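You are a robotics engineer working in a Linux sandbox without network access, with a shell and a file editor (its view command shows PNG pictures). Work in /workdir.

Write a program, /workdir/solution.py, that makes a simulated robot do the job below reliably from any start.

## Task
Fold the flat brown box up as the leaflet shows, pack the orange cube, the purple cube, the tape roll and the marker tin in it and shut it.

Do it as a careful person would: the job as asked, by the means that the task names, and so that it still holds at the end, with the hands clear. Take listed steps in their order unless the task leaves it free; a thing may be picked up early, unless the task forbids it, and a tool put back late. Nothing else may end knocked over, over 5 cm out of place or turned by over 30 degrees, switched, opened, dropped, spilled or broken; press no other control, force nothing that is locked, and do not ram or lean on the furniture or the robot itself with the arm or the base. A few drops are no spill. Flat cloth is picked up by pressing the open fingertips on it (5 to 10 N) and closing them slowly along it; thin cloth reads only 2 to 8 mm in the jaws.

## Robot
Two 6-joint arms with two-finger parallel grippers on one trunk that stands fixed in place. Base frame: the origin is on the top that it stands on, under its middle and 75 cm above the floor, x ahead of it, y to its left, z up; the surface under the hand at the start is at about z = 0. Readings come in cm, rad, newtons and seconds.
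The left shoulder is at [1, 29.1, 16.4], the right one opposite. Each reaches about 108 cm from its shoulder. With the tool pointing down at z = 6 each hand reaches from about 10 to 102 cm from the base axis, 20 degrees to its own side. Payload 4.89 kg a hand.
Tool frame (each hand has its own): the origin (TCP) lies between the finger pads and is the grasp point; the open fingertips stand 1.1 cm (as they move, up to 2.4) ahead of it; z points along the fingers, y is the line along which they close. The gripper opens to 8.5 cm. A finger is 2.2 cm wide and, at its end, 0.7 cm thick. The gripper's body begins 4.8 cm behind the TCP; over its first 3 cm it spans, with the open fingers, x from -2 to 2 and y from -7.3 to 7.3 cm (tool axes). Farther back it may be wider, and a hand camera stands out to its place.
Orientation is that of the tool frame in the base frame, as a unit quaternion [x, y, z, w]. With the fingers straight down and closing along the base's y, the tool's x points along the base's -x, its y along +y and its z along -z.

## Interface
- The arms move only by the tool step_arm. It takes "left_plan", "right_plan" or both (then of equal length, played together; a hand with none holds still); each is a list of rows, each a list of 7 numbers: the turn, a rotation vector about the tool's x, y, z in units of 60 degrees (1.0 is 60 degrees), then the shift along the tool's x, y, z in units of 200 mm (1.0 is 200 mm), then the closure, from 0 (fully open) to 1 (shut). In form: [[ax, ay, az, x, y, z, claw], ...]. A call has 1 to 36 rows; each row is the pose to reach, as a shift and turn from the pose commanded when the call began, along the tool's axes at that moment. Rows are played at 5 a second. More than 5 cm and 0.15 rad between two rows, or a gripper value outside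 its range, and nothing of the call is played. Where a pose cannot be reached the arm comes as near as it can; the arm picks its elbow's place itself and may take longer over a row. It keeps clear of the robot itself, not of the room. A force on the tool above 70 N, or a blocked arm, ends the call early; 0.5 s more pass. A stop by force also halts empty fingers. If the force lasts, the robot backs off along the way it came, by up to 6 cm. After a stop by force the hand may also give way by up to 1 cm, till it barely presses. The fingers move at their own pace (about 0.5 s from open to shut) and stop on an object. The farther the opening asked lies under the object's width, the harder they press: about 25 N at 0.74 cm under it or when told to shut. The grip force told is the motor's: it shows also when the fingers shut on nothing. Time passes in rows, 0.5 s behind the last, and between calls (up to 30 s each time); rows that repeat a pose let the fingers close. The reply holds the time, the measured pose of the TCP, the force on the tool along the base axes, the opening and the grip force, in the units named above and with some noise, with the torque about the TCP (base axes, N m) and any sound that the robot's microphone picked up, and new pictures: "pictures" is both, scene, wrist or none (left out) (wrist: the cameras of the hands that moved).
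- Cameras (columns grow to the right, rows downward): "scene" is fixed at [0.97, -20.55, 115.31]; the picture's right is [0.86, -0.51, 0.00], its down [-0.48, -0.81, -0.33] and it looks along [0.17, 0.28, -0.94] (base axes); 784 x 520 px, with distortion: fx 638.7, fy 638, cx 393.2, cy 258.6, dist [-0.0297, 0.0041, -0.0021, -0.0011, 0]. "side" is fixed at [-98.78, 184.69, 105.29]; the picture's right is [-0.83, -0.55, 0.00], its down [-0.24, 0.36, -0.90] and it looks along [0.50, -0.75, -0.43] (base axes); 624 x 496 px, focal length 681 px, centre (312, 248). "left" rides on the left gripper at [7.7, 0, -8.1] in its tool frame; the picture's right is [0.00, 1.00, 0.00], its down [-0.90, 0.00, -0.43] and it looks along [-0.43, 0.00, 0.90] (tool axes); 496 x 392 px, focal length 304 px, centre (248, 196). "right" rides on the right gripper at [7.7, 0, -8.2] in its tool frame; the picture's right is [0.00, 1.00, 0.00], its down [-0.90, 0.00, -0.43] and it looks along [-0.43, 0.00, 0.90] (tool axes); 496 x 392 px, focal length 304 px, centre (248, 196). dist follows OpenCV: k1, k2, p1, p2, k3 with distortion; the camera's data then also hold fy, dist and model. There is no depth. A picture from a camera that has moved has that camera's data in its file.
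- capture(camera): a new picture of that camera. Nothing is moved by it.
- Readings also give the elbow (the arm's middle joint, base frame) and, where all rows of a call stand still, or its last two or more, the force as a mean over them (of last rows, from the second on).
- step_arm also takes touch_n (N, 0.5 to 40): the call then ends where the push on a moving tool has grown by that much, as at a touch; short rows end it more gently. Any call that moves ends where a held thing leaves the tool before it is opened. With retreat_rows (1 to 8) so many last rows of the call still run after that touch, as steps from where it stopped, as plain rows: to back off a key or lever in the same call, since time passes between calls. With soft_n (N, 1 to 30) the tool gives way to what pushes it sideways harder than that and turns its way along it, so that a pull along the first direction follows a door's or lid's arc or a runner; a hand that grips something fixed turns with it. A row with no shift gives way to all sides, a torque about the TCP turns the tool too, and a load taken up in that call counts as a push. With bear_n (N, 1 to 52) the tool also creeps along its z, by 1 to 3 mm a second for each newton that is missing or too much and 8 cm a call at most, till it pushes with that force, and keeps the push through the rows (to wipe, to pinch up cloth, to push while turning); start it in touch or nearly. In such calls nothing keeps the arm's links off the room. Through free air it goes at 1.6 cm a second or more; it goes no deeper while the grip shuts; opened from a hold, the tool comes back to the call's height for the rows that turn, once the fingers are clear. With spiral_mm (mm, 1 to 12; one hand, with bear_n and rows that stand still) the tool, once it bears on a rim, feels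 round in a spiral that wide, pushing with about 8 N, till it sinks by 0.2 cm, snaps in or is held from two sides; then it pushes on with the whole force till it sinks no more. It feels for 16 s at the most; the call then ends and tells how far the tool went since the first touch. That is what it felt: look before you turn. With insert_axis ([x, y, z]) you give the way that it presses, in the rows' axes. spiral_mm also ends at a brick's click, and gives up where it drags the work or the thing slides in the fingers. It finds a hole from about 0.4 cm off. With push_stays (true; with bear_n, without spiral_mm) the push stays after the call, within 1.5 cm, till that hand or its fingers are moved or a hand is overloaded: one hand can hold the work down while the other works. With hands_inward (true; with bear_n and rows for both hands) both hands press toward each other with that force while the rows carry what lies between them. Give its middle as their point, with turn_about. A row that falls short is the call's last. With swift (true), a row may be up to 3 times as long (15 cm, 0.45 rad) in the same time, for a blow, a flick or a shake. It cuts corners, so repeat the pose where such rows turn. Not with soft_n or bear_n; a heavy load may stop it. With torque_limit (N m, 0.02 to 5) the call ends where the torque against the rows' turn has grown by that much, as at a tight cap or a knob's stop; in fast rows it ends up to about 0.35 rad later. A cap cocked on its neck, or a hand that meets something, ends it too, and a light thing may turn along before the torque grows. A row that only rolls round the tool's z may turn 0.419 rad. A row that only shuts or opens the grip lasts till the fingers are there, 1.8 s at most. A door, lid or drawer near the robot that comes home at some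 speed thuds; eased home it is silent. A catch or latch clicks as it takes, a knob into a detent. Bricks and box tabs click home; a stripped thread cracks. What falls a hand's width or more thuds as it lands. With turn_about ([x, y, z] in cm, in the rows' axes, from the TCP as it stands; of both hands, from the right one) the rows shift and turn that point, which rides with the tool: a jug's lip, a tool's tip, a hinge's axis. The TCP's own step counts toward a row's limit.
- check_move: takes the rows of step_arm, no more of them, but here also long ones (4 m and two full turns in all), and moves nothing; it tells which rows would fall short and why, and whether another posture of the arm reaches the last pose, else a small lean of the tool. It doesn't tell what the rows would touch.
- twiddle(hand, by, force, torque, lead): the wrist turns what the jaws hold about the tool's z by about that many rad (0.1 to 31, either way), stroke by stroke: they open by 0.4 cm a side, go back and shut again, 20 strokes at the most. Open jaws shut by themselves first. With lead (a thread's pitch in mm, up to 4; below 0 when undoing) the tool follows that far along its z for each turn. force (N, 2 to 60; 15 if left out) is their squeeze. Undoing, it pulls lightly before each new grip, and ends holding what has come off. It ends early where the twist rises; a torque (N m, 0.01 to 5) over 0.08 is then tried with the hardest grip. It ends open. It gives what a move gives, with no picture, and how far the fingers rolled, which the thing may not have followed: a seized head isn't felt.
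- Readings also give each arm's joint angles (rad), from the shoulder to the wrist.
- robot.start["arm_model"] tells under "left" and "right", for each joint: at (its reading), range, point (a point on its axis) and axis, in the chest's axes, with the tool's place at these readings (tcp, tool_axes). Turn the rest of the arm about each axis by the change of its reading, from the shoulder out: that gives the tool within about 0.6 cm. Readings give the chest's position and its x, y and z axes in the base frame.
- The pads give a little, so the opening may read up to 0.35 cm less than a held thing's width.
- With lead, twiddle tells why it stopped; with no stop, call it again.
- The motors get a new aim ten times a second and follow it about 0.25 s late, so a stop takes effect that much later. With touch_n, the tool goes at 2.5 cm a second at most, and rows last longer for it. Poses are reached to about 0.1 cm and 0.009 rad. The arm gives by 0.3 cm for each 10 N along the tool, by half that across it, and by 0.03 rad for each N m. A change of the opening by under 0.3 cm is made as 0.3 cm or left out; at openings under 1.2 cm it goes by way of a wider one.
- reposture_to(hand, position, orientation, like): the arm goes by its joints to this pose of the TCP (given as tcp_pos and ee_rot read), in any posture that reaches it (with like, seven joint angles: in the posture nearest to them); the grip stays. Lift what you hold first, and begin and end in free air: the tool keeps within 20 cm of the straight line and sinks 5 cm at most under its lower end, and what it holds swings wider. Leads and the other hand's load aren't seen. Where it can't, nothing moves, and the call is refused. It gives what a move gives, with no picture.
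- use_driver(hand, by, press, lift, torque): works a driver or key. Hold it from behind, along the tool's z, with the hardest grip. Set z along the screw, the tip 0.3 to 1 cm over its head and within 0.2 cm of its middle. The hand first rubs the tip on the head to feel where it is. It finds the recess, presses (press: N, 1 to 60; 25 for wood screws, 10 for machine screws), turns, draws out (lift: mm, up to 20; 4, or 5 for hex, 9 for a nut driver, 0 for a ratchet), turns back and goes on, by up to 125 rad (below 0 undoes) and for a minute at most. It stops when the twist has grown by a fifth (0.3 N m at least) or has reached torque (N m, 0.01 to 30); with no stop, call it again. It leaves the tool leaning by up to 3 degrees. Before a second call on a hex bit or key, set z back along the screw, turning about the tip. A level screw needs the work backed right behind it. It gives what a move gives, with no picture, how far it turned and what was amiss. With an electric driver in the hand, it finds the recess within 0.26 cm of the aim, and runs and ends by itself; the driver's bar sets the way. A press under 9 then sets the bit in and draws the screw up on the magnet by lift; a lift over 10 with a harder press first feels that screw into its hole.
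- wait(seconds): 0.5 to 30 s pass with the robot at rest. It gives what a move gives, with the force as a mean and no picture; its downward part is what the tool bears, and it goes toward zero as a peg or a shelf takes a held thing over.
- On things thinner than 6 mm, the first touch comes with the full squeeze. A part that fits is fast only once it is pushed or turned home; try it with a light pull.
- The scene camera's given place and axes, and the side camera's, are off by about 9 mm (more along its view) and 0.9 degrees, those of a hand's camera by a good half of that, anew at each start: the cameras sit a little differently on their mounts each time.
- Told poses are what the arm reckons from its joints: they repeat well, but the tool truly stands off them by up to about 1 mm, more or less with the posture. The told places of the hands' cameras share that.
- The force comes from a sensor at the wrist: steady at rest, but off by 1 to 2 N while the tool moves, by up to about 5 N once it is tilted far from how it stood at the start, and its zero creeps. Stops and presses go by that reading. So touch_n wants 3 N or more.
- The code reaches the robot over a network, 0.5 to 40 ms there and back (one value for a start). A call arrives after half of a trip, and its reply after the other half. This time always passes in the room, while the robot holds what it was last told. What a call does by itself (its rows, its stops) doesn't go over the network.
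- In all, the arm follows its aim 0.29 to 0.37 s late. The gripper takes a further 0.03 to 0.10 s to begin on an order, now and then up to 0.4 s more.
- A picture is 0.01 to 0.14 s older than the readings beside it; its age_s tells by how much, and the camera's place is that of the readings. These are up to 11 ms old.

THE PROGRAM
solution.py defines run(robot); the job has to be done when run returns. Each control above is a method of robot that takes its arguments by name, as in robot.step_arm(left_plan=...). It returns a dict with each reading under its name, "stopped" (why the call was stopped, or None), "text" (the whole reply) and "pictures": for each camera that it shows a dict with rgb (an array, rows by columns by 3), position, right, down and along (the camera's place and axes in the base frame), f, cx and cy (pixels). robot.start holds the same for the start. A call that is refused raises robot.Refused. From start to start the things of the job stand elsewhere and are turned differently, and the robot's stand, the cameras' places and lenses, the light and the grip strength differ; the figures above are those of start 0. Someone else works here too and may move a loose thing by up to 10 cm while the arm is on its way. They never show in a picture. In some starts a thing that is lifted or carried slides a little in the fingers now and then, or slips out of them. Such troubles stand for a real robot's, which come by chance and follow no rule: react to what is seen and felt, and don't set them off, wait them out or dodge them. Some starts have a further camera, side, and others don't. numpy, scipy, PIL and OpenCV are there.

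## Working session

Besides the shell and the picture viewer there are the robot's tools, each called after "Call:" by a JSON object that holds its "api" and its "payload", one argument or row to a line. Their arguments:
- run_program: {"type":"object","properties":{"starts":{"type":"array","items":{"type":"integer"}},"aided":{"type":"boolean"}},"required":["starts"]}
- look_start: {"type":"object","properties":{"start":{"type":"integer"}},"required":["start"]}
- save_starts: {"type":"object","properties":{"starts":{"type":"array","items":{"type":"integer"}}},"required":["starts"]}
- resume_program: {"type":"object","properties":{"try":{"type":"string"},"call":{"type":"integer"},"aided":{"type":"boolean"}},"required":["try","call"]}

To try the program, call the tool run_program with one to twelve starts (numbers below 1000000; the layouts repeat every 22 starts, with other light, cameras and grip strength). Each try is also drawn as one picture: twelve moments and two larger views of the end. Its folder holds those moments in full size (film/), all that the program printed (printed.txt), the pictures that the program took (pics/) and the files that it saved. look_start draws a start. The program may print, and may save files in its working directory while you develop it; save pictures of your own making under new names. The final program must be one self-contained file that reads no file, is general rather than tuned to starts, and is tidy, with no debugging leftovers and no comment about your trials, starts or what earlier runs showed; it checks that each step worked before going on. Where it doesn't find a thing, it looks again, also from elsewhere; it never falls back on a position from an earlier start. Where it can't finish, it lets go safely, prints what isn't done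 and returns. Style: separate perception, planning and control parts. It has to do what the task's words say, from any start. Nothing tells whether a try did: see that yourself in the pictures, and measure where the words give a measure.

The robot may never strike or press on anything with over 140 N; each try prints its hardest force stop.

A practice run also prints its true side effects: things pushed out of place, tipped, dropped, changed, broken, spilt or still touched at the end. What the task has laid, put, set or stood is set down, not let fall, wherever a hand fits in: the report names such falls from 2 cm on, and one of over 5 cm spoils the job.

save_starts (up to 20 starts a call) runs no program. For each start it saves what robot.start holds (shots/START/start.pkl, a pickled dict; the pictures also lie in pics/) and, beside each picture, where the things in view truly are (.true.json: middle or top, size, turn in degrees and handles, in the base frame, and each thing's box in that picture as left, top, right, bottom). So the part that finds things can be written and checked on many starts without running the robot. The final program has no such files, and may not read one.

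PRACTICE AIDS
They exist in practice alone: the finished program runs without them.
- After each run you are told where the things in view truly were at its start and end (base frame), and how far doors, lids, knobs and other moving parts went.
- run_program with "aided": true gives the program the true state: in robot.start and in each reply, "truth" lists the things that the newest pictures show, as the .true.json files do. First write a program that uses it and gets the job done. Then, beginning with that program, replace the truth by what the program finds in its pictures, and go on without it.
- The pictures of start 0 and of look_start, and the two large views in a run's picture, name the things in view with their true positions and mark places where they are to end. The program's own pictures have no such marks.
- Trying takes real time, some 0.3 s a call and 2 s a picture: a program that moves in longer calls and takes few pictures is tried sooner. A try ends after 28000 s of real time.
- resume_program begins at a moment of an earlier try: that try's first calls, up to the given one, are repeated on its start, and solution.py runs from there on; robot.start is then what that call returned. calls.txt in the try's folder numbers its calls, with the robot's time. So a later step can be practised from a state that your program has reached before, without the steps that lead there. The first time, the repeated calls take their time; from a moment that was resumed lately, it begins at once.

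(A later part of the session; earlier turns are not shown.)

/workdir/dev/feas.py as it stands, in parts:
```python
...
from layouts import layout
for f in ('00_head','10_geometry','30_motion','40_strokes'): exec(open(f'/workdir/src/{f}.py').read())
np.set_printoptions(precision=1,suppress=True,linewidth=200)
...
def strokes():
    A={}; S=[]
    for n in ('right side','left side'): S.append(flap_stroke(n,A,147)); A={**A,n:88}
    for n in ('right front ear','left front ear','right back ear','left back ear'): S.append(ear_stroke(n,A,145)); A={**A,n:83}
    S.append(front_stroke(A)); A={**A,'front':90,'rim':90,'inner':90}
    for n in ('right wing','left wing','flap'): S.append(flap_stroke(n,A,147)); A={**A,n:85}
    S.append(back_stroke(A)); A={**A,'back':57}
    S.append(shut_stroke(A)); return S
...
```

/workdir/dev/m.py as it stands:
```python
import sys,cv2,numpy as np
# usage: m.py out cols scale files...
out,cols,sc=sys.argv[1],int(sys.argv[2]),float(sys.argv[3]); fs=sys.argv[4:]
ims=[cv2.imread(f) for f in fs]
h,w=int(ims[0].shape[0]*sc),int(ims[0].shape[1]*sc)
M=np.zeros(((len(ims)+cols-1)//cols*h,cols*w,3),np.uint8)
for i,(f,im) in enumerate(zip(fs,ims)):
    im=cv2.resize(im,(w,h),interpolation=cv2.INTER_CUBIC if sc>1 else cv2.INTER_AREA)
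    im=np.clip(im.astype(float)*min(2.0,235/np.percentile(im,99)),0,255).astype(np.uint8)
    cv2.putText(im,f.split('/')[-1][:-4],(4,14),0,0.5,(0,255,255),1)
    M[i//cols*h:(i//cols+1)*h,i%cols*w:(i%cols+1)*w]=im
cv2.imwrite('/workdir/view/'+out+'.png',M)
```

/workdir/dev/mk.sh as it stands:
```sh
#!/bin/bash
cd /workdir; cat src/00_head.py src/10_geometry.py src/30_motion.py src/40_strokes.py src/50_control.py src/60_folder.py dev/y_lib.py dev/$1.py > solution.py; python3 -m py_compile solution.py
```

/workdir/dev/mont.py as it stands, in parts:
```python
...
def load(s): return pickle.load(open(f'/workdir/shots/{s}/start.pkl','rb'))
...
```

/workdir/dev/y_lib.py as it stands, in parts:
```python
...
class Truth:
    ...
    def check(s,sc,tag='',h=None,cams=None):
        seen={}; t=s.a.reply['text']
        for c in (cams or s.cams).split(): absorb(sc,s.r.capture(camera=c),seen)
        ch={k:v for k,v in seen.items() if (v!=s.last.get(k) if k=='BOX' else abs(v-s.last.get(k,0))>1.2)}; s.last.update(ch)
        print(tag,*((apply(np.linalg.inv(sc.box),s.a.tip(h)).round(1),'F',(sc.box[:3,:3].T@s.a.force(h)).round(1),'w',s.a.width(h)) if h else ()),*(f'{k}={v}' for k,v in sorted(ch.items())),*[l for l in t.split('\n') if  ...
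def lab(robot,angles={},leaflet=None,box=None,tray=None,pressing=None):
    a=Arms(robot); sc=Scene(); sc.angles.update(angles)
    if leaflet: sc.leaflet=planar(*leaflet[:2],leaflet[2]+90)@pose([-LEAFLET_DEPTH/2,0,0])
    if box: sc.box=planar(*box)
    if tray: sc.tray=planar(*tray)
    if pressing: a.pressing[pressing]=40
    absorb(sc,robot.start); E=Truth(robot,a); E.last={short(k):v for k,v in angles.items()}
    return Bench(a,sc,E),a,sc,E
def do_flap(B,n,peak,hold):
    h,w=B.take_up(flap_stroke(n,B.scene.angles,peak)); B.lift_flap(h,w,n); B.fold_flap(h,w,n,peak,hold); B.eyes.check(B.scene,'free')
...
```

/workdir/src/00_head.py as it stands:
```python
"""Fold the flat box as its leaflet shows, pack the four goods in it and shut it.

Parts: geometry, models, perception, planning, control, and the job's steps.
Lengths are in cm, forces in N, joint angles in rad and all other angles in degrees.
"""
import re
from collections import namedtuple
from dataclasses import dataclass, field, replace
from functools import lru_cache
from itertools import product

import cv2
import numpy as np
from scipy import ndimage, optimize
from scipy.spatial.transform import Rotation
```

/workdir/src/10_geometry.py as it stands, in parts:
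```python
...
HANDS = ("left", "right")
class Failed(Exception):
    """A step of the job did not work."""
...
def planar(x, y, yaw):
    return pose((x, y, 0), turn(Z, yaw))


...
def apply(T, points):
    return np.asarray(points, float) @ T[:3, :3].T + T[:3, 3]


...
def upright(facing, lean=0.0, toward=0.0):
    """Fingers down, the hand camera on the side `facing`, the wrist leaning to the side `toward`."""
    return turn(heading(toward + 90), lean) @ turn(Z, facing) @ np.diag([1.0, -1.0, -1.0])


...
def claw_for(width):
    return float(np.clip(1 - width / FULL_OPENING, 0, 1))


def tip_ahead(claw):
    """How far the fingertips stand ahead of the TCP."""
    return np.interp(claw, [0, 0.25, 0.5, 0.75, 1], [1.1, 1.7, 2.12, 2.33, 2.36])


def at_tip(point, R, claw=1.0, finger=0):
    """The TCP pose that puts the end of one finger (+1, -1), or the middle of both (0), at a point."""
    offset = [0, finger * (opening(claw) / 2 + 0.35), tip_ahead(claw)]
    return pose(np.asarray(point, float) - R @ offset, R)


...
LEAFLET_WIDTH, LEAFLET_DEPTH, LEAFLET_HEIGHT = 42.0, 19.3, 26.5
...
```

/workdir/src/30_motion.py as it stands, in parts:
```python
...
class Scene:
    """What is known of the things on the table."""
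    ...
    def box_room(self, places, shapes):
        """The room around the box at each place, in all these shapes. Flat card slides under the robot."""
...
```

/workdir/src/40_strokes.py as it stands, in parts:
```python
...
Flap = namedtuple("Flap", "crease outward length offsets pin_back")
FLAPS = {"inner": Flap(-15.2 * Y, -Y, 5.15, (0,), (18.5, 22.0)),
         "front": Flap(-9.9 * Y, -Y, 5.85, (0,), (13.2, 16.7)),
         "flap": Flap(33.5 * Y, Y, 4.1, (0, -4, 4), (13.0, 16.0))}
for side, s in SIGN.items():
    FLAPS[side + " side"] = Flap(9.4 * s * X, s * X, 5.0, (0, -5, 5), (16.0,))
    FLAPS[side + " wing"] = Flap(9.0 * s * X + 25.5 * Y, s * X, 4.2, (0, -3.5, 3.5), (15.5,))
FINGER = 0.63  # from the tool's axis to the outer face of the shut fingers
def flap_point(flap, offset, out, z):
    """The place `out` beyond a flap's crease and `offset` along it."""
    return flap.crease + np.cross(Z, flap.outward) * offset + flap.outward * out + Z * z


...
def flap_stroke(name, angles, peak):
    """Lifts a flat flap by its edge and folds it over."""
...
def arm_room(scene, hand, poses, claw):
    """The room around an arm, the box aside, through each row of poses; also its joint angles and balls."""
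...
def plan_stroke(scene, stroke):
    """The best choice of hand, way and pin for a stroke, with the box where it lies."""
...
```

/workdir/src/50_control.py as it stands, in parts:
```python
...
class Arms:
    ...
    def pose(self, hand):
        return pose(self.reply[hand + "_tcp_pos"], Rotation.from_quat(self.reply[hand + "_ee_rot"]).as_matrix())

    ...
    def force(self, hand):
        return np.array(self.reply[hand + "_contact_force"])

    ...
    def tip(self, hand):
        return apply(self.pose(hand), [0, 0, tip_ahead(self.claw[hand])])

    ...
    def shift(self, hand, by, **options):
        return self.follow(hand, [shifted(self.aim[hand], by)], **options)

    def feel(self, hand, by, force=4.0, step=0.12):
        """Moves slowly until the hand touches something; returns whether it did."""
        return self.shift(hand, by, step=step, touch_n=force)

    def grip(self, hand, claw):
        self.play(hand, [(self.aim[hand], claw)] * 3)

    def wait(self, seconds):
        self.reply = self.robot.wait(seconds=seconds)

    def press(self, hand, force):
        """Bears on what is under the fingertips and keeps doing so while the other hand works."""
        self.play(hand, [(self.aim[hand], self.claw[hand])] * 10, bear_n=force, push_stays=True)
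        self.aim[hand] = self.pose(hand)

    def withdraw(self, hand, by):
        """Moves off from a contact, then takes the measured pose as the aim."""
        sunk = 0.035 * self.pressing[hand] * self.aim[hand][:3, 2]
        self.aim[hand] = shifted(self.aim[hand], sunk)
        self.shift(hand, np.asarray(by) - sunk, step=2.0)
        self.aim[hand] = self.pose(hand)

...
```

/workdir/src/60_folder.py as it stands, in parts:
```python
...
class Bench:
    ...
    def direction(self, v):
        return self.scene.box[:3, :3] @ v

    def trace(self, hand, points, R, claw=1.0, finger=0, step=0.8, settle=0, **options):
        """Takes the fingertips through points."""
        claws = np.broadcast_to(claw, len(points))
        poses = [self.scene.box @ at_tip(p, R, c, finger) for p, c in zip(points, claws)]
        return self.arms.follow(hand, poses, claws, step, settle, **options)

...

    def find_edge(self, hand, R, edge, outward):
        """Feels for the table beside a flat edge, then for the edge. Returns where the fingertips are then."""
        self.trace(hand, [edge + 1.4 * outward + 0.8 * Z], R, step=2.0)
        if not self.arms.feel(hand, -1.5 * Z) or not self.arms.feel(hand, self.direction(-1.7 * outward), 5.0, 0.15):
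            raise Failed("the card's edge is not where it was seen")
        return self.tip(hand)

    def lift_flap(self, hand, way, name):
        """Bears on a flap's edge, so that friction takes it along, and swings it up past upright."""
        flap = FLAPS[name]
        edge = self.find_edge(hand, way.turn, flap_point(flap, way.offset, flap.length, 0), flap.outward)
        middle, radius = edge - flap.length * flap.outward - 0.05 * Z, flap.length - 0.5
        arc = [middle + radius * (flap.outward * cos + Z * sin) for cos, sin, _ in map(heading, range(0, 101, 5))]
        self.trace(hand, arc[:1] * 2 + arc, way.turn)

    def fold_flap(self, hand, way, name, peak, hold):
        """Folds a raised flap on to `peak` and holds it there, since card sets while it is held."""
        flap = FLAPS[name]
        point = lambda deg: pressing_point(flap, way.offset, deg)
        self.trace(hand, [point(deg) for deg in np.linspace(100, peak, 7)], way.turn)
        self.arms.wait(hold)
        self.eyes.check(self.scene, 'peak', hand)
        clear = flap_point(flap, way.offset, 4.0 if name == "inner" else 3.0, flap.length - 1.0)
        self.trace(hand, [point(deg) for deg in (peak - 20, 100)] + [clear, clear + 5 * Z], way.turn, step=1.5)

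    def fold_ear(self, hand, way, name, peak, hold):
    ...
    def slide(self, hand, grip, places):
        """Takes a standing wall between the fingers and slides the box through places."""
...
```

```bash
cd /workdir; tail -12 runs/042_start11/calls.txt; cat > dev/x9.py <<'E'
def said(a): return [l for l in a.reply['text'].split('\n') if not l.startswith(('left','right','chest','time'))]
def run(robot):
    ang={'right side':83.4,'left side':83.4,'right front ear':89,'left front ear':89,'right back ear':83,'left back ear':85,'front':89,'inner':107,'rim':23}
    B,a,sc,E=lab(robot,ang,(50.8,-22.8,-93),(27.7,-.1,13)); h='right'; g='left'; x=-5; a.claw[h]=1.0; a.pressing[g]=35
    R=upright(180,10,180); print(R, sc.box[:3,:3].T@a.pose(h)[:3,:3]); lead=1
    def chk(t):
        E.check(sc,t,h); print('   ',B.tip(g).round(2),a.force(g),said(a))
    B.trace(h,[(x,-6.2,4.6),(x,-6.5,6.3)],R); chk('up')
    c=claw_for(5.0); p=(x,-6.2,6.3)
    B.trace(h,[p]*8,R,np.linspace(1,c,8),lead); chk('opened')
    for z in (4,2.0):
        B.trace(h,[(x,-5.6,z)],R,c,lead,step=.4); chk(f'down{z}')
    for w in (3.5,2.5,1.8,1.3,1.0,0.7,0):
        y=-10.15+max(w,0.95)/2
        B.trace(h,[(x,y,2.0)],R,claw_for(w),0,step=.2,settle=3); chk(f'pinch{w}')
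    for w in (1.4,1.0,0):
        a.grip(h,claw_for(w)); chk(f'again{w}')
E
dev/mk.sh x9
```

```text
189 304.5 s step_arm
190 304.5 s capture
191 304.6 s capture
192 306.2 s step_arm
193 306.2 s capture
194 306.2 s capture
195 307.9 s step_arm
196 307.9 s capture
197 307.9 s capture
198 309.8 s step_arm
199 309.8 s capture
200 309.8 s capture
```

Call:
{"api": "resume_program", "payload": {
  "try": "042_start11",
  "call": 198,
  "aided": true
}}

```text
start 11: the program ran to its end; ended at 341 s after 44 calls; force stops 0; side effects: parcel front is still touched; parcel roll is still touched; parcel inner is still touched; picture: runs/043_start11/film.png
truly, at the start (base frame, cm): flat brown box middle [9.6, -22.1, 0.2], turned 10.0 degrees; orange cube middle [13.2, -61.8, 2.1], turned -40.0 degrees; flat brown box inside top [9.6, -22.0, 0.3], turned 10.0 degrees; purple cube middle [19.5, -68.7, 2.1], turned -52.0 degrees; tape roll middle [5.4, -68.9, 1.4], turned -47.0 degrees; marker tin middle [11.8, -75.8, 1.9], turned -47.0 degrees; flat box leaflet middle [49.2, -23.0, 13.3], turned -90.0 degrees; small white box middle [48.1, 10.1, 3.4], turned -90.0 degrees; mailer box lid middle [74.0, -39.7, 7.5], turned to -0.0 degrees (shut 0.0, open 125.0); violet test lamp middle [43.6, -83.6, 4.2], turned 142.0 degrees; flat brown box right back ear middle [19.1, -7.8, 0.2], turned to 0.0 degrees (shut 90.0, open 0.0); large mailer box middle [77.2, -39.8, 4.1], turned -91.0 degrees; flat brown box right side middle [21.3, -20.0, 0.2], turned to 0.0 degrees (shut 90.0, open 0.0); test lamp switch middle [41.7, -86.1, 3.0], turned to 7.0 degrees (shut -7.0, open 7.0); flat brown box right lid wing middle [15.9, 4.1, 0.2], turned to 0.0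 degrees (shut 90.0, open 0.0); flat brown box right front ear middle [23.5, -32.3, 0.2], turned to -0.0 degrees (shut 90.0, open 0.0)
truly, at the end (base frame, cm): flat brown box middle [27.0, -1.1, 0.2], turned 18.0 degrees; orange cube middle [13.2, -61.8, 2.1], turned -40.0 degrees; flat brown box inside top [27.0, -0.9, 0.4], turned 18.0 degrees; purple cube middle [19.5, -68.7, 2.1], turned -52.0 degrees; tape roll middle [5.4, -68.9, 1.4], turned -47.0 degrees; marker tin middle [11.8, -75.8, 1.9], turned -47.0 degrees; flat brown box left front ear middle [23.7, -12.2, 2.8], turned to 90.0 degrees (shut 90.0, open 0.0); flat brown box right front ear middle [36.2, -8.2, 2.7], turned to 90.0 degrees (shut 90.0, open 0.0); flat brown box wall top middle [29.9, -10.2, 5.3], turned to 61.2 degrees (shut 90.0, open 0.0); flat brown box inner wall middle [29.8, -9.9, 3.0], turned to 118.4 degrees (shut 90.0, open 0.0); flat brown box front wall middle [30.0, -10.5, 2.7], turned to 90.5 degrees (shut 90.0, open 0.0); flat brown box left side middle [18.0, -3.9, 2.7], turned to 88.0 degrees (shut 90.0, open 0.0); flat brown box right side middle [36.1, 1.8, 2.7], turned to 88.0 degrees (shut 90.0, open 0.0); flat brown box left back ear middle [17.7, 6.3, 2.9], turned to 84.7 degrees (shut 90.0, open 0.0); flat box leaflet middle [50.8, -22.8, 13.3], turned -93.0 degrees; flat brown box right back ear middle [30.4, 10.4, 2.9], turned to 82.6 degrees (shut 90.0, open 0.0)
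truly, parts that move: mailer box lid turns from 0 (shut) to 125 (open) degrees: -0 at the start, -0 to -0 on the way, -0 at the end; flat brown box right back ear turns from 90 (shut) to 0 (open) degrees: 0 at the start, 0 to 82.7 on the way, 82.6 at the end; flat brown box right side turns from 90 (shut) to 0 (open) degrees: 0 at the start, 0 to 88 on the way, 88 at the end; test lamp switch turns from -7 (shut) to 7 (open) degrees: 7 at the start, 7 to 7 on the way, 7 at the end; flat brown box right lid wing turns from 90 (shut) to 0 (open) degrees: 0 at the start, 0 to 0 on the way, 0 at the end; flat brown box right front ear turns from 90 (shut) to 0 (open) degrees: -0 at the start, -0 to 95.4 on the way, 90 at the end; flat brown box back wall turns from 90 (shut) to 0 (open) degrees: 0.5 at the start, -1 to 0.5 on the way, -1 at the end; flat brown box left back ear turns from 90 (shut) to 0 (open) degrees: 84.9 at the start, 84.7 to 84.9 on the way, 84.7 at the end
[[-0.98  0.    0.17]
 [ 0.    1.   -0.  ]
 [-0.17 -0.   -0.98]] [[-0.99  0.02  0.17]
 [ 0.02  1.    0.01]
 [-0.17  0.01 -0.99]]
up [-4.8 -6.8  5.3] F [-0.8  0.4 -0.5] w 0.0 BOX=(27.5, -0.3, 0.2, 13.0, 0) inner=87.7 rim=21.2
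    [  6.12 -10.51   5.28] [-0.1 -0.6 34.6] []
opened [-5.2 -9.4  5.3] F [-0.2  0.9 -0.1] w 5.05 BOX=(27.5, -0.3, 0.2, 14.0, 0)
    [  5.93 -10.63   5.27] [-0.8 -1.1 34.3] []
down4 [-5.  -8.9  3.3] F [-0.3  1.2  4.7] w 5.08 inner=109.6
    [  5.93 -10.6    5.24] [-1.1  0.  34.3] []
down2.0 [-4.9 -8.8  1.5] F [ 0.8  7.5 11.9] w 5.33 Lside=85.5 Rside=85.5 inner=112.3 rim=36.5
    [  5.93 -10.53   5.2 ] [-1.3  1.7 33.1] []
pinch3.5 [-5.  -8.4  1. ] F [-1.2  2.5 -0.3] w 3.53 BOX=(27.3, -0.7, 0.2, 16.0, 0) inner=110.5 rim=38.0
    [  5.89 -10.52   5.18] [ 1.4 -1.3 33.8] []
pinch2.5 [-5.  -8.7  2. ] F [-0.2 -1.8 -1. ] w 2.64 BOX=(27.2, -0.9, 0.2, 17.0, 0) LFE=90.4 Lside=87.3 RFE=90.4 Rside=87.3 front=90.4 inner=107.9 rim=46.1
    [  5.84 -10.41   5.14] [ 0.3  0.  35.9] []
pinch1.8 [-5.  -9.2  2. ] F [ 0.2  3.6 -1.5] w 1.83 inner=116.4 rim=48.2
    [  5.85 -10.5    5.13] [-1.1 -1.5 33.9] []
pinch1.3 [-4.9 -9.5  2. ] F [ 0.5  3.8 -0.8] w 1.4 BOX=(27.1, -0.9, 0.3, 17.0, 1) inner=120.0 rim=50.7
    [  5.94 -10.53   5.12] [-0.5 -1.4 33.5] []
pinch1.0 [-4.9 -9.5  2. ] F [ 3.   2.1 -0.6] w 1.21 BOX=(27.1, -1.0, 0.3, 17.0, 1) rim=53.8
    [  5.97 -10.43   5.1 ] [ 0.  -1.3 33.2] []
pinch0.7 [-4.9 -9.7  1.9] F [ 3.4  2.7 -0.7] w 0.93 rim=58.4
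    [  5.98 -10.44   5.04] [ 1.5 -0.9 33.6] []
pinch0 [-5.  -9.5  1.9] F [ 2.2  2.2 -0.5] w 0.93 BOX=(27.0, -1.1, 0.3, 18.0, 1) rim=60.4
    [  5.87 -10.46   5.01] [ 0.4 -1.6 33.3] []
again1.4 [-5.  -9.5  2. ] F [-0.4  2.1 -0.3] w 1.4 BOX=(27.0, -1.1, 0.2, 18.0, 0) inner=114.0
    [  5.87 -10.47   5.02] [ 0.5 -2.  33.5] []
again1.0 [-5.  -9.5  2. ] F [-0.2  1.5 -0.5] w 1.08 inner=116.1
    [  5.87 -10.46   5.01] [ 0.3 -1.9 33.3] []
again0 [-5.  -9.5  2. ] F [ 0.1  0.7 -0.7] w 0.93 inner=118.4
    [  5.88 -10.44   5.  ] [ 0.6 -1.1 33.4] []
```

```bash
cd /workdir; tail -4 runs/043_start11/calls.txt; cat > dev/x9.py <<'E'
def said(a): return [l for l in a.reply['text'].split('\n') if not l.startswith(('left','right','chest','time'))]
def run(robot):
    ang={'right side':88,'left side':88,'right front ear':90,'left front ear':90,'right back ear':83,'left back ear':85,'front':90,'inner':118,'rim':61}
    B,a,sc,E=lab(robot,ang,(50.8,-22.8,-93),(27,-1.1,18)); h='right'; g='left'; a.claw[h]=1.0; a.pressing[g]=35
    def chk(t):
        E.check(sc,t,h); print('   ',B.tip(g).round(2),a.force(g),said(a))
    a.withdraw(g,1.5*Z); chk('off')
    Rg=upright(0); y=B.tip(h)[1]
    B.trace(g,[(6,y+.1,6.2)],Rg); a.feel(g,-1.5*Z); chk('touch')
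    a.press(g,30); chk('top')
    for w in (1.3,1.0,0):
        a.grip(h,claw_for(w)); chk(f'again{w}')
    a.press(g,48); chk('top')
    for w in (1.3,1.0,0,3):
        a.grip(h,claw_for(w)); chk(f'again{w}')
E
dev/mk.sh x9
```

```text
239 339.8 s capture
240 341.2 s step_arm
241 341.2 s capture
242 341.3 s capture
```

Call:
{"api": "resume_program", "payload": {
  "try": "043_start11",
  "call": 240,
  "aided": true
}}

```text
start 11: the program ran to its end; ended at 363 s after 35 calls; force stops 0; side effects: parcel roll is still touched; picture: runs/044_start11/film.png
truly, at the start (base frame, cm): flat brown box middle [9.6, -22.1, 0.2], turned 10.0 degrees; orange cube middle [13.2, -61.8, 2.1], turned -40.0 degrees; flat brown box inside top [9.6, -22.0, 0.3], turned 10.0 degrees; purple cube middle [19.5, -68.7, 2.1], turned -52.0 degrees; tape roll middle [5.4, -68.9, 1.4], turned -47.0 degrees; marker tin middle [11.8, -75.8, 1.9], turned -47.0 degrees; flat box leaflet middle [49.2, -23.0, 13.3], turned -90.0 degrees; small white box middle [48.1, 10.1, 3.4], turned -90.0 degrees; mailer box lid middle [74.0, -39.7, 7.5], turned to -0.0 degrees (shut 0.0, open 125.0); violet test lamp middle [43.6, -83.6, 4.2], turned 142.0 degrees; flat brown box right back ear middle [19.1, -7.8, 0.2], turned to 0.0 degrees (shut 90.0, open 0.0); large mailer box middle [77.2, -39.8, 4.1], turned -91.0 degrees; flat brown box right side middle [21.3, -20.0, 0.2], turned to 0.0 degrees (shut 90.0, open 0.0); test lamp switch middle [41.7, -86.1, 3.0], turned to 7.0 degrees (shut -7.0, open 7.0); flat brown box right lid wing middle [15.9, 4.1, 0.2], turned to 0.0 degrees (shut 90.0, open 0.0); flat brown box right front ear middle [23.5, -32.3, 0.2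], turned to -0.0 degrees (shut 90.0, open 0.0)
truly, at the end (base frame, cm): flat brown box middle [27.1, -1.1, 0.3], turned 17.0 degrees; orange cube middle [13.2, -61.8, 2.1], turned -40.0 degrees; flat brown box inside top [27.1, -1.0, 0.5], turned 17.0 degrees; purple cube middle [19.5, -68.7, 2.1], turned -52.0 degrees; tape roll middle [5.4, -68.9, 1.4], turned -47.0 degrees; marker tin middle [11.8, -75.8, 1.9], turned -47.0 degrees; flat brown box left front ear middle [23.8, -12.3, 2.7], turned to 89.6 degrees (shut 90.0, open 0.0); flat brown box right front ear middle [36.2, -8.4, 2.7], turned to 89.6 degrees (shut 90.0, open 0.0); flat brown box wall top middle [30.0, -10.3, 5.2], turned to 89.4 degrees (shut 90.0, open 0.0); flat brown box inner wall middle [29.9, -10.0, 2.7], turned to 91.1 degrees (shut 90.0, open 0.0); flat brown box front wall middle [30.1, -10.6, 2.7], turned to 89.9 degrees (shut 90.0, open 0.0); flat brown box left side middle [18.1, -4.0, 2.8], turned to 89.2 degrees (shut 90.0, open 0.0); flat brown box right side middle [36.1, 1.7, 2.8], turned to 89.2 degrees (shut 90.0, open 0.0); flat brown box left back ear middle [17.9, 6.2, 3.0], turned to 84.7 degrees (shut 90.0, open 0.0); flat box leaflet middle [50.8, -22.8, 13.3], turned -93.0 degrees; flat brown box right back ear middle [30.5, 10.3, 3.0], turned to 82.6 degrees (shut 90.0, open 0.0)
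truly, parts that move: mailer box lid turns from 0 (shut) to 125 (open) degrees: -0 at the start, -0 to -0 on the way, -0 at the end; flat brown box right back ear turns from 90 (shut) to 0 (open) degrees: 0 at the start, 0 to 82.7 on the way, 82.6 at the end; flat brown box right side turns from 90 (shut) to 0 (open) degrees: 0 at the start, 0 to 89.2 on the way, 89.2 at the end; test lamp switch turns from -7 (shut) to 7 (open) degrees: 7 at the start, 7 to 7 on the way, 7 at the end; flat brown box right lid wing turns from 90 (shut) to 0 (open) degrees: 0 at the start, 0 to 0 on the way, 0 at the end; flat brown box right front ear turns from 90 (shut) to 0 (open) degrees: -0 at the start, -0 to 90.4 on the way, 89.6 at the end; flat brown box left front ear turns from 90 (shut) to 0 (open) degrees: 89.4 at the start, 89.4 to 90.4 on the way, 89.6 at the end; flat brown box inner wall turns from 90 (shut) to 0 (open) degrees: 107.5 at the start, 86.7 to 120.9 on the way, 91.1 at the end
off [-5.  -9.5  2. ] F [-0.6  0.6  0.2] w 0.93 BOX=(27.0, -1.1, 0.2, 18.0, 0)
    [  5.78 -10.1    6.28] [0.4 0.1 0.2] []
touch [-5.  -9.6  2. ] F [-0.8  0.7  0.4] w 0.93 BOX=(27.1, -1.1, 0.2, 17.0, 0)
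    [ 6.09 -9.36  5.62] [ 0.7 -0.2  1.7] ["stopped in row 8 (left hand): the force on the tool changed by as much as was asked; the commanded pose now lies on the row's line, as far along as the tool got"]
top [-5.  -9.6  2. ] F [-0.2  0.6  0.3] w 0.93
    [ 6.15 -9.65  5.48] [-0.9 -0.2 30.3] []
again1.3 [-5.  -9.6  2. ] F [-0.6  1.7 -0.5] w 1.33 inner=107.1 rim=69.1
    [ 6.13 -9.61  5.44] [-1.1 -1.7 29.8] []
again1.0 [-5.1 -9.5  2. ] F [ 0.7  1.3 -0.7] w 0.99 BOX=(27.1, -1.1, 0.2, 18.0, 0) inner=99.4 rim=80.3
    [ 5.99 -9.69  5.32] [-1.2  0.3 28.4] []
again0 [-5.1 -9.5  2. ] F [-0.3  0.4  0.1] w 0.96
    [ 5.99 -9.72  5.32] [-0.7 -0.5 27.5] []
top [-4.9 -9.6  2. ] F [-0.7 -1.2  0.4] w 0.96 BOX=(27.1, -1.1, 0.3, 17.0, 1) rim=81.7
    [ 6.15 -9.65  5.3 ] [-4.1  2.5 46. ] []
again1.3 [-5.  -9.6  2. ] F [-0.2  0.5 -0.3] w 1.33 inner=93.3 rim=86.3
    [ 6.17 -9.67  5.27] [-4.3  1.5 45.7] []
again1.0 [-5.  -9.6  2. ] F [-0.4  0.4 -0.2] w 1.05 rim=88.2
    [ 6.17 -9.69  5.26] [-3.6  1.3 45.4] []
again0 [-5.  -9.7  2. ] F [-0.6 -0.7 -0.6] w 0.96 Lside=89.2 Rside=89.2 inner=92.1
    [ 6.18 -9.66  5.25] [-4.2  2.3 45.9] []
again3 [-5.  -9.6  2.1] F [-0.6  0.4 -0.7] w 3.04 rim=89.4
    [ 6.18 -9.71  5.25] [-3.4  1.5 45.9] []
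```

```bash
cd /workdir; tail -4 runs/044_start11/calls.txt; cat > dev/x9.py <<'E'
def said(a): return [l for l in a.reply['text'].split('\n') if not l.startswith(('left','right','chest','time'))]
def run(robot):
    ang={'right side':88,'left side':88,'right front ear':90,'left front ear':90,'right back ear':83,'left back ear':85,'front':90,'inner':91,'rim':89}
    B,a,sc,E=lab(robot,ang,(50.8,-22.8,-93),(27.1,-1.1,17)); h='right'; g='left'; a.pressing[g]=48
    def chk(t):
        E.check(sc,t,h); print('   ',B.tip(g).round(2),a.force(g),said(a))
    a.withdraw(g,8*Z); chk('off'); print(a.reply['text'], list(a.reply))
    a.withdraw(h,9*Z); chk('off')
    a.wait(10); chk('later')
    E.check(sc,'all',cams='scene side')
E
dev/mk.sh x9
```

```text
272 361.1 s capture
273 362.5 s step_arm
274 362.5 s capture
275 362.6 s capture
```

Call:
{"api": "resume_program", "payload": {
  "try": "044_start11",
  "call": 273,
  "aided": true
}}

```text
start 11: the program ran to its end; ended at 377 s after 11 calls; force stops 0; side effects: none; picture: runs/045_start11/film.png
truly, at the start (base frame, cm): flat brown box middle [9.6, -22.1, 0.2], turned 10.0 degrees; orange cube middle [13.2, -61.8, 2.1], turned -40.0 degrees; flat brown box inside top [9.6, -22.0, 0.3], turned 10.0 degrees; purple cube middle [19.5, -68.7, 2.1], turned -52.0 degrees; tape roll middle [5.4, -68.9, 1.4], turned -47.0 degrees; marker tin middle [11.8, -75.8, 1.9], turned -47.0 degrees; flat box leaflet middle [49.2, -23.0, 13.3], turned -90.0 degrees; small white box middle [48.1, 10.1, 3.4], turned -90.0 degrees; mailer box lid middle [74.0, -39.7, 7.5], turned to -0.0 degrees (shut 0.0, open 125.0); violet test lamp middle [43.6, -83.6, 4.2], turned 142.0 degrees; flat brown box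 right back ear middle [19.1, -7.8, 0.2], turned to 0.0 degrees (shut 90.0, open 0.0); large mailer box middle [77.2, -39.8, 4.1], turned -91.0 degrees; flat brown box right side middle [21.3, -20.0, 0.2], turned to 0.0 degrees (shut 90.0, open 0.0); test lamp switch middle [41.7, -86.1, 3.0], turned to 7.0 degrees (shut -7.0, open 7.0); flat brown box right lid wing middle [15.9, 4.1, 0.2], turned to 0.0 degrees (shut 90.0, open 0.0); flat brown box right front ear middle [23.5, -32.3, 0.2], turned to -0.0 degrees (shut 90.0, open 0.0)
truly, at the end (base frame, cm): flat brown box middle [27.1, -1.1, 0.2], turned 17.0 degrees; orange cube middle [13.2, -61.8, 2.1], turned -40.0 degrees; flat brown box inside top [27.0, -0.9, 0.3], turned 17.0 degrees; purple cube middle [19.5, -68.7, 2.1], turned -52.0 degrees; tape roll middle [5.4, -68.9, 1.4], turned -47.0 degrees; marker tin middle [11.8, -75.8, 1.9], turned -47.0 degrees; flat brown box wall top middle [30.0, -10.2, 5.2], turned to 88.2 degrees (shut 90.0, open 0.0); flat brown box left front ear middle [23.8, -12.2, 2.7], turned to 89.6 degrees (shut 90.0, open 0.0); flat brown box inner wall middle [29.9, -9.9, 2.7], turned to 91.0 degrees (shut 90.0, open 0.0); flat brown box front wall middle [30.1, -10.5, 2.7], turned to 89.4 degrees (shut 90.0, open 0.0); flat brown box left side middle [18.1, -3.9, 2.7], turned to 89.2 degrees (shut 90.0, open 0.0); flat brown box right side middle [36.1, 1.8, 2.7], turned to 89.2 degrees (shut 90.0, open 0.0); flat box leaflet middle [50.8, -22.8, 13.3], turned -93.0 degrees; flat brown box left back ear middle [17.8, 6.3, 2.7], turned to 84.7 degrees (shut 90.0, open 0.0); flat brown box right back ear middle [30.5, 10.4, 2.7], turned to 82.6 degrees (shut 90.0, open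 0.0); small white box middle [48.1, 10.1, 3.4], turned -90.0 degrees
truly, parts that move: mailer box lid turns from 0 (shut) to 125 (open) degrees: -0 at the start, -0 to -0 on the way, -0 at the end; flat brown box right back ear turns from 90 (shut) to 0 (open) degrees: 0 at the start, 0 to 82.6 on the way, 82.6 at the end; flat brown box right side turns from 90 (shut) to 0 (open) degrees: 0 at the start, 0 to 89.2 on the way, 89.2 at the end; test lamp switch turns from -7 (shut) to 7 (open) degrees: 7 at the start, 7 to 7 on the way, 7 at the end; flat brown box right lid wing turns from 90 (shut) to 0 (open) degrees: 0 at the start, 0 to 0 on the way, 0 at the end; flat brown box right front ear turns from 90 (shut) to 0 (open) degrees: -0 at the start, -0 to 90 on the way, 89.6 at the end; flat brown box left front ear turns from 90 (shut) to 0 (open) degrees: 90 at the start, 89.6 to 90 on the way, 89.6 at the end; flat brown box wall top turns from 90 (shut) to 0 (open) degrees: 61.2 at the start, 60.6 to 89.4 on the way, 88.2 at the end
off [-5.  -9.6  2.2] F [-0.6  0.8 -1. ] w 3.04 BOX=(27.1, -1.1, 0.2, 17.0, 0) Lside=89.2 Rside=89.2
    [ 6.09 -9.38 12.93] [0.5 0.2 0.5] []
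time_s: 364.1
left_tcp_pos: [35.65, -8.29, 15.29]
left_ee_rot: [0.988, 0.156, 0.003, 0.0]
left_contact_force: [0.5, 0.2, 0.5]
left_wrist_torque: [-0.02, 0.06, -0.04]
left_grip_width: 0.0
left_gripper_force: 22.8
left_joint angles: [0.808, 0.283, 0.0, 1.759, 2.044, 1.574, -2.021]
left_elbow: [13.71, 33.0, 57.21]
right_tcp_pos: [24.78, -11.81, 4.33]
right_ee_rot: [-0.151, 0.985, 0.014, 0.087]
right_contact_force: [-0.8, 0.6, -1.0]
right_wrist_torque: [-0.05, -0.13, -0.05]
right_grip_width: 3.04
right_gripper_force: 0.0
right_joint angles: [0.672, -0.059, 0.0, 2.601, 2.705, 1.632, 0.363]
right_elbow: [3.6, -42.99, 58.79]
left joints allow a turn about the tool's z of: [1.047, -5.061]
chest position: [-0.0, 0.01, 16.39]
chest axes: [[1.0, 0.0, 0.0], [0.0, 1.0, 0.0], [0.0, 0.0, 1.0]] ['stopped', 'text', 'time_s', 'left_tcp_pos', 'left_ee_rot', 'left_contact_force', 'left_wrist_torque', 'left_grip_width', 'left_gripper_force', 'left_joint angles', 'left_elbow', 'right_tcp_pos', 'right_ee_rot', 'right_contact_force', 'right_wrist_torque', 'right_grip_width', 'right_gripper_force', 'right_joint angles', 'right_elbow', "left joints allow a turn about the tool's z of", 'chest position', 'chest axes', 'truth', 'pictures']
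off [-5.  -9.6 11.1] F [-0.4  0.2 -0.1] w 3.44
    [ 6.09 -9.4  12.92] [0.1 0.3 0.7] []
later [-5.  -9.6 11.1] F [-0.1  0.2 -0.5] w 3.44
    [ 6.09 -9.4  12.92] [0.5 0.2 0.5] []
all
```

```bash
cd /workdir; ls runs/045_start11/pics/*.png; python3 dev/m.py c 2 1.3 $(ls runs/045_start11/pics/*.png | tail -4)
```

```text
runs/045_start11/pics/321_left.png
runs/045_start11/pics/322_right.png
runs/045_start11/pics/324_left.png
runs/045_start11/pics/325_right.png
runs/045_start11/pics/327_left.png
runs/045_start11/pics/328_right.png
runs/045_start11/pics/329_scene.png
runs/045_start11/pics/330_side.png
```

View /workdir/view/c.png

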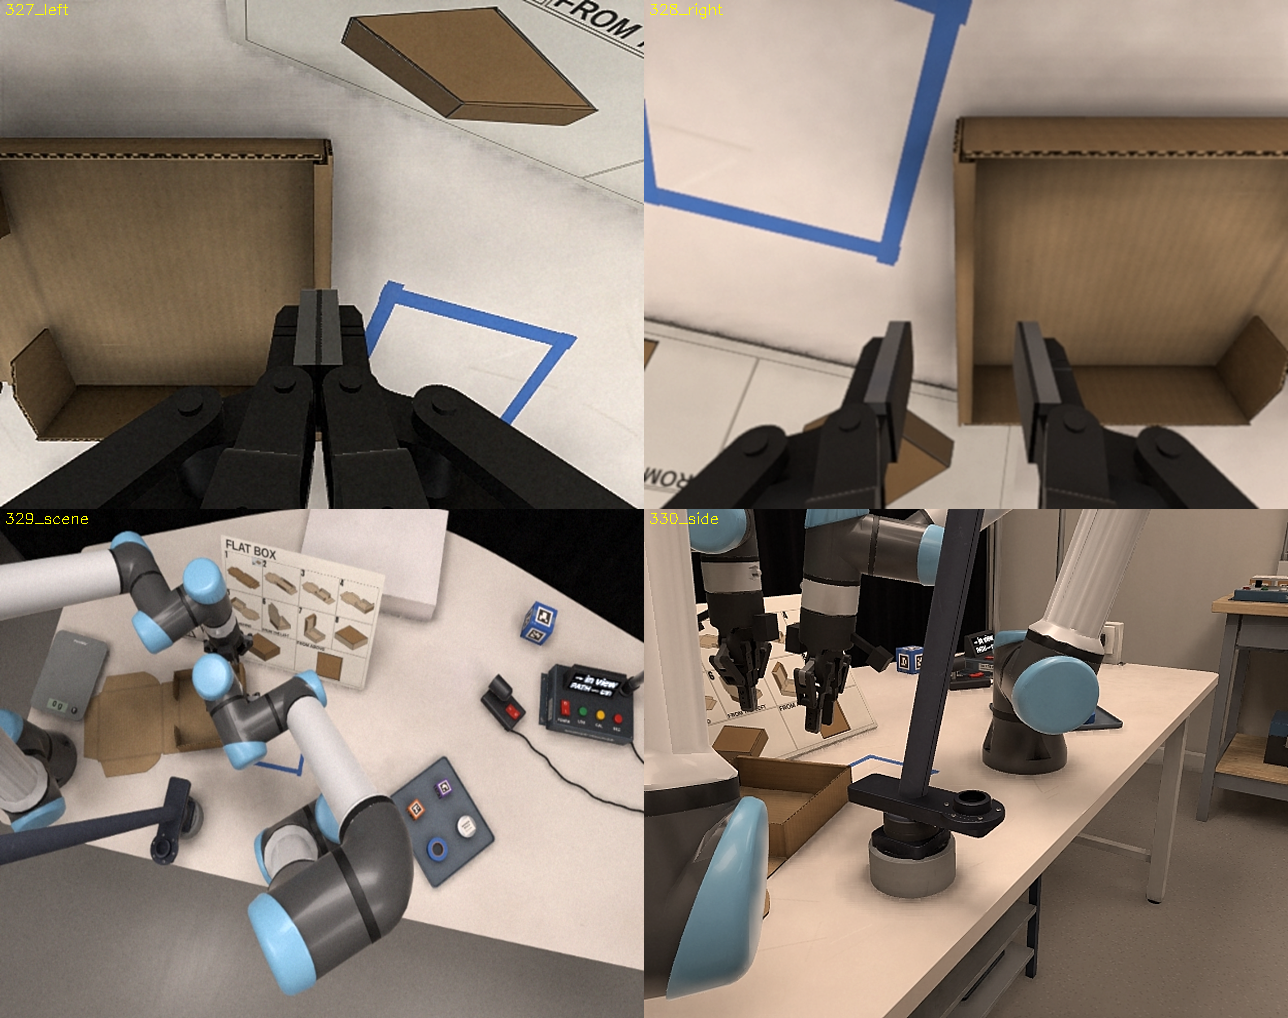

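```bash
cd /workdir; cat dev/feas.py; cat > dev/f2.py <<'E'
import time
for f in ('00_head','10_geometry','30_motion','40_strokes'): exec(open(f'src/{f}.py').read())
ang={'right side':89,'left side':89,'right front ear':90,'left front ear':90,'right back ear':83,'left back ear':85,'front':90,'inner':91,'rim':89}
sc=Scene(planar(27.1,-1.1,17),ang,planar(50.8,-22.8,-3)@pose([-LEAFLET_DEPTH/2,0,0]),planar(12,-69,-47))
st=[flap_stroke(n,ang,170) for n in ('right wing','left wing','flap')]
res=[]
for x in (22,25,28,30):
  for y in (-30,-25,-20,-15,-10):
    for yaw in (-30,-20,-10,0,10):
        s=replace(sc,box=planar(x,y,yaw)); r0=s.box_room(s.box[None],[ang])[0]
        if r0<.7: continue
        r=[plan_stroke(s,k) for k in st]
        res.append((min(p.room for p in r),x,y,yaw,round(r0,1),[(round(p.room,1),p.hand) for p in r]))
for r in sorted(res,reverse=True)[:14]: print(r)
E
time python3 dev/f2.py 2>&1 | sed 's/np.float64//g'; grep -l '"flat brown box lid' shots/*/pics/*.true.json | head -3; python3 - <<'E'
import json,glob
seen={}
for f in glob.glob('/workdir/shots/*/pics/*.true.json'):
    tr=[v for v in json.load(open(f)).values() if isinstance(v,list)][0]
    for t in tr:
        if t['name'].startswith('flat brown'): seen.setdefault(t['name'],t)
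for k,t in seen.items(): print({a:b for a,b in t.items() if a not in('box',)})
E
```

```text
import sys,time; sys.path.insert(0,'/workdir/dev')
from layouts import layout
for f in ('00_head','10_geometry','30_motion','40_strokes'): exec(open(f'/workdir/src/{f}.py').read())
np.set_printoptions(precision=1,suppress=True,linewidth=200)
def scene_of(s):
    L=layout(s); return Scene(planar(*L['box'][0],L['box'][1]),{},planar(*L['leaflet'][0],L['leaflet'][1]+90)@pose([-LEAFLET_DEPTH/2,0,0]),planar(*L['tray'][0],L['tray'][1]))
def strokes():
    A={}; S=[]
    for n in ('right side','left side'): S.append(flap_stroke(n,A,147)); A={**A,n:88}
    for n in ('right front ear','left front ear','right back ear','left back ear'): S.append(ear_stroke(n,A,145)); A={**A,n:83}
    S.append(front_stroke(A)); A={**A,'front':90,'rim':90,'inner':90}
    for n in ('right wing','left wing','flap'): S.append(flap_stroke(n,A,147)); A={**A,n:85}
    S.append(back_stroke(A)); A={**A,'back':57}
    S.append(shut_stroke(A)); return S
if __name__=='__main__':
  S=strokes(); rng=np.random.default_rng(0)
  for s in map(int,sys.argv[1:]):
    sc=scene_of(s); P=place_grid(sc); t0=time.time()
    print('start',s,'here',np.array([min(plan_stroke(sc,k).room,sc.box_room(sc.box,k.shapes)) for k in S]))
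    for k in S:
        br=sc.box_room(P,k.shapes); ok=np.flatnonzero(br>.7); sub=rng.permutation(ok)[:40]
        r=np.array([plan_stroke(replace(sc,box=P[i]),k).room for i in sub]); i=sub[np.argmax(np.minimum(r,br[sub]))] if len(sub) else 0
        print('  ',k.panel,len(ok),'frac>1.5',(r>1.5).mean().round(2),'best',r.max(initial=-9).round(1),P[i][:2,3],round(yaw_of(P[i])),round(time.time()-t0))
((3.9394302561111116), 30, -15, 0, (1.6), [((3.9), 'right'), ((3.9), 'left'), ((4.0), 'left')])
((3.9394302561111116), 28, -20, 0, (1.7), [((3.9), 'right'), ((3.9), 'left'), ((4.0), 'left')])
((3.8769182734635437), 22, -15, -20, (1.2), [((3.9), 'right'), ((3.9), 'left'), ((4.0), 'left')])
((3.719770003907138), 22, -15, -10, (5.3), [((3.7), 'right'), ((3.9), 'left'), ((4.0), 'left')])
((3.719770003907092), 28, -10, 0, (3.9), [((3.7), 'right'), ((3.9), 'left'), ((3.8), 'left')])
((3.7049640134424147), 28, -15, -10, (1.3), [((3.7), 'right'), ((3.7), 'left'), ((4.0), 'left')])
((3.648425214237191), 25, -15, -10, (2.8), [((3.6), 'right'), ((3.8), 'left'), ((4.0), 'left')])
((3.527549589648018), 25, -10, -10, (6.2), [((3.5), 'right'), ((3.9), 'left'), ((4.0), 'left')])
((3.4754627399042524), 25, -20, 0, (4.3), [((3.5), 'left'), ((3.9), 'left'), ((4.0), 'left')])
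((3.420997269504115), 28, -15, 0, (3.6), [((3.9), 'right'), ((3.9), 'left'), ((3.4), 'left')])
((3.348469757111895), 28, -25, 10, (1.6), [((3.9), 'left'), ((3.3), 'right'), ((4.0), 'left')])
((3.3399465101907477), 28, -30, 10, (1.4), [((3.7), 'left'), ((3.9), 'right'), ((3.3), 'left')])
((3.335224917814868), 22, -10, -10, (8.5), [((3.9), 'right'), ((3.3), 'left'), ((3.8), 'left')])
((3.29733052414815), 25, -20, -10, (0.7), [((3.9), 'right'), ((3.3), 'left'), ((4.0), 'left')])
shots/7/pics/000_left.true.json
shots/7/pics/000_right.true.json
shots/7/pics/000_scene.true.json
{'name': 'flat brown box', 'centre': [7.5, -21.3, 0.2], 'size': [18.8, 19.8, 0.3], 'yaw': 28.0, 'tilt': 0, 'foot_top_z': [0.0, 0.3]}
{'name': 'flat brown box inside', 'top': [7.4, -21.1, 0.3], 'size': [16.1, 16.1], 'yaw': 28.0}
{'name': 'flat brown box right lid wing', 'centre': [31.7, -0.1, 0.2], 'handles': [[33.4, 0.5, 0.2]], 'moves': 'turns', 'axis': [-0.33, -0.95, 0.0], 'pivot': [29.7, 0.3, 0.2], 'now': 0.0, 'shut_open': [90.0, 0.0]}
{'name': 'flat brown box right back ear', 'centre': [28.6, -12.0, 0.2], 'handles': [[28.9, -9.8, 0.2]], 'moves': 'turns', 'axis': [0.95, -0.33, 0.0], 'pivot': [27.7, -14.7, 0.2], 'now': 0.0, 'shut_open': [90.0, 0.0]}
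{'name': 'flat brown box right side', 'centre': [21.3, -20.0, 0.2], 'moves': 'turns', 'axis': [0.18, -0.98, 0.0], 'pivot': [18.8, -20.5, 0.2], 'now': 0.0, 'shut_open': [90.0, 0.0]}
{'name': 'flat brown box right front ear', 'centre': [23.5, -32.3, 0.2], 'handles': [[23.5, -34.6, 0.2]], 'moves': 'turns', 'axis': [-0.98, -0.18, 0.0], 'pivot': [23.1, -29.4, 0.2], 'now': -0.0, 'shut_open': [90.0, 0.0]}
{'name': 'flat brown box lid', 'centre': [15.6, 1.9, 0.2], 'moves': 'turns', 'axis': [0.96, -0.28, 0.0], 'pivot': [12.9, -7.2, 0.2], 'now': 0.0, 'shut_open': [90.0, 0.0]}
real	0m37.627s
user	0m34.727s
sys	0m3.015s
```

```bash
cd /workdir; python3 - <<'E'
import json,glob,numpy as np
np.set_printoptions(precision=2,suppress=True)
acc={}
sizes=set()
for s in range(20):
    T={}
    for f in glob.glob(f'/workdir/shots/{s}/pics/*.true.json'):
        for t in [v for v in json.load(open(f)).values() if isinstance(v,list)][0]: T[t['name']]=t
    b=T.get('flat brown box')
    if not b: continue
    sizes.add(tuple(b['size']))
    a=np.radians(b['yaw']); R=np.array([[np.cos(a),-np.sin(a)],[np.sin(a),np.cos(a)]])
    for n,t in T.items():
        if 'pivot' in t and n.startswith('flat brown'):
            for k,p in [('centre',t['centre']),('pivot',t['pivot'])]+[('handle',h) for h in t.get('handles',[])]:
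                acc.setdefault((n[15:],k),[]).append((np.array(p[:2])-b['centre'][:2])@R)
print(sizes)
for k in sorted(acc): v=np.array(acc[k]); print(k,len(v),v.mean(0),v.std(0))
E
```

```text
{(18.8, 19.8, 0.3)}
('lid', 'centre') 1 [ 0.18 24.4 ] [0. 0.]
('lid', 'pivot') 1 [ 0.1 14.9] [0. 0.]
('right back ear', 'centre') 5 [11.89 12.39] [0.06 0.07]
('right back ear', 'handle') 5 [11.44 14.52] [0.08 0.04]
('right back ear', 'pivot') 5 [11.95  9.57] [0.05 0.07]
('right front ear', 'centre') 8 [ 11.91 -12.49] [0.04 0.05]
('right front ear', 'handle') 8 [ 11.49 -14.75] [0.03 0.04]
('right front ear', 'pivot') 8 [12.   -9.57] [0.03 0.03]
('right lid wing', 'centre') 4 [10.89 24.66] [0.13 0.05]
('right lid wing', 'handle') 4 [12.31 25.78] [0.14 0.05]
('right lid wing', 'pivot') 4 [ 8.91 24.36] [0.1  0.03]
('right side', 'centre') 6 [11.9   0.04] [0.04 0.01]
('right side', 'pivot') 6 [9.38 0.03] [0.05 0.03]
```

```bash
cd /workdir; tail -3 runs/045_start11/calls.txt; sed -i 's/^FLAPS = {"inner"/FLAPS = {"inner"/; s/Flap(33.5 \* Y, Y, 4.1/Flap(33.7 * Y, Y, 4.0/; s/Flap(9.0 \* s \* X + 25.5 \* Y, s \* X, 4.2/Flap(9.0 * s * X + 25.5 * Y, s * X, 4.1/' src/40_strokes.py; python3 - <<'E'
s=open('/workdir/src/60_folder.py').read()
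old=s[s.index("    def find_edge"):s.index("    def fold_flap")]
new='''    def find_edge(self, hand, R, edge, outward):
        """Feels for the table beside a flat edge, then bears on the edge. Returns the fingertips' aim."""
        arms, inward = self.arms, self.direction(-outward)
        self.trace(hand, [edge + 1.5 * outward + 0.5 * Z], R, step=2.0, settle=1)
        if not arms.feel(hand, -1.0 * Z) or self.tip(hand)[2] > 0.22:
            raise Failed("the card's edge is not where it was seen")
        arms.shift(hand, 0.1 * Z)
        if arms.feel(hand, 1.9 * inward, 5.0):
            for _ in range(6):
                arms.shift(hand, 0.15 * inward, settle=2)
                if -arms.force(hand) @ inward > 9.0:
                    return apply(np.linalg.inv(self.scene.box) @ arms.aim[hand], [0, 0, tip_ahead(1.0)])
        raise Failed("the card's edge is not where it was seen")

    def lift_flap(self, hand, way, name):
        """Bears on a flap's edge, so that friction takes it along, and swings it up past upright."""
        flap = FLAPS[name]
        edge = self.find_edge(hand, way.turn, flap_point(flap, way.offset, flap.length, 0), flap.outward)
        print('edge', edge.round(2), self.tip(hand).round(2))
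        radius = flap.length - 0.45
        arc = [edge + radius * (flap.outward * (cos - 1) + Z * sin) for cos, sin, _ in map(heading, range(0, 101, 5))]
        self.trace(hand, arc, way.turn)
        self.eyes.check(self.scene, 'lifted', hand)

'''
open('/workdir/src/60_folder.py','w').write(s.replace(old,new))
E
cat > dev/x10.py <<'E'
def run(robot):
    ang={'right side':89,'left side':89,'right front ear':90,'left front ear':90,'right back ear':83,'left back ear':85,'front':90,'inner':91,'rim':89}
    B,a,sc,E=lab(robot,ang,(50.8,-22.8,-93),(27.1,-1.1,17))
    places=[planar(27,-8,8),planar(27,-14,-3)]
    best=max(((arm_room(sc,h,np.array([p@at_tip((sx*9.4,y,2.5),upright(f)) for p in [sc.box]+places])[None],.5)[0][0],h,sx,y,f) for h in HANDS for sx in (1,-1) for y in (0,) for f in (90,270)))
    print(best); _,h,sx,y,f=best
    B.slide(h,at_tip((sx*9.4,y,2.5),upright(f)),places); E.check(sc,'slid')
    do_flap(B,'right wing',152,6); do_flap(B,'left wing',152,6); do_flap(B,'flap',112,3)
E
dev/mk.sh x10
```

```text
282 376.4 s capture
283 376.5 s capture
284 376.5 s capture
```

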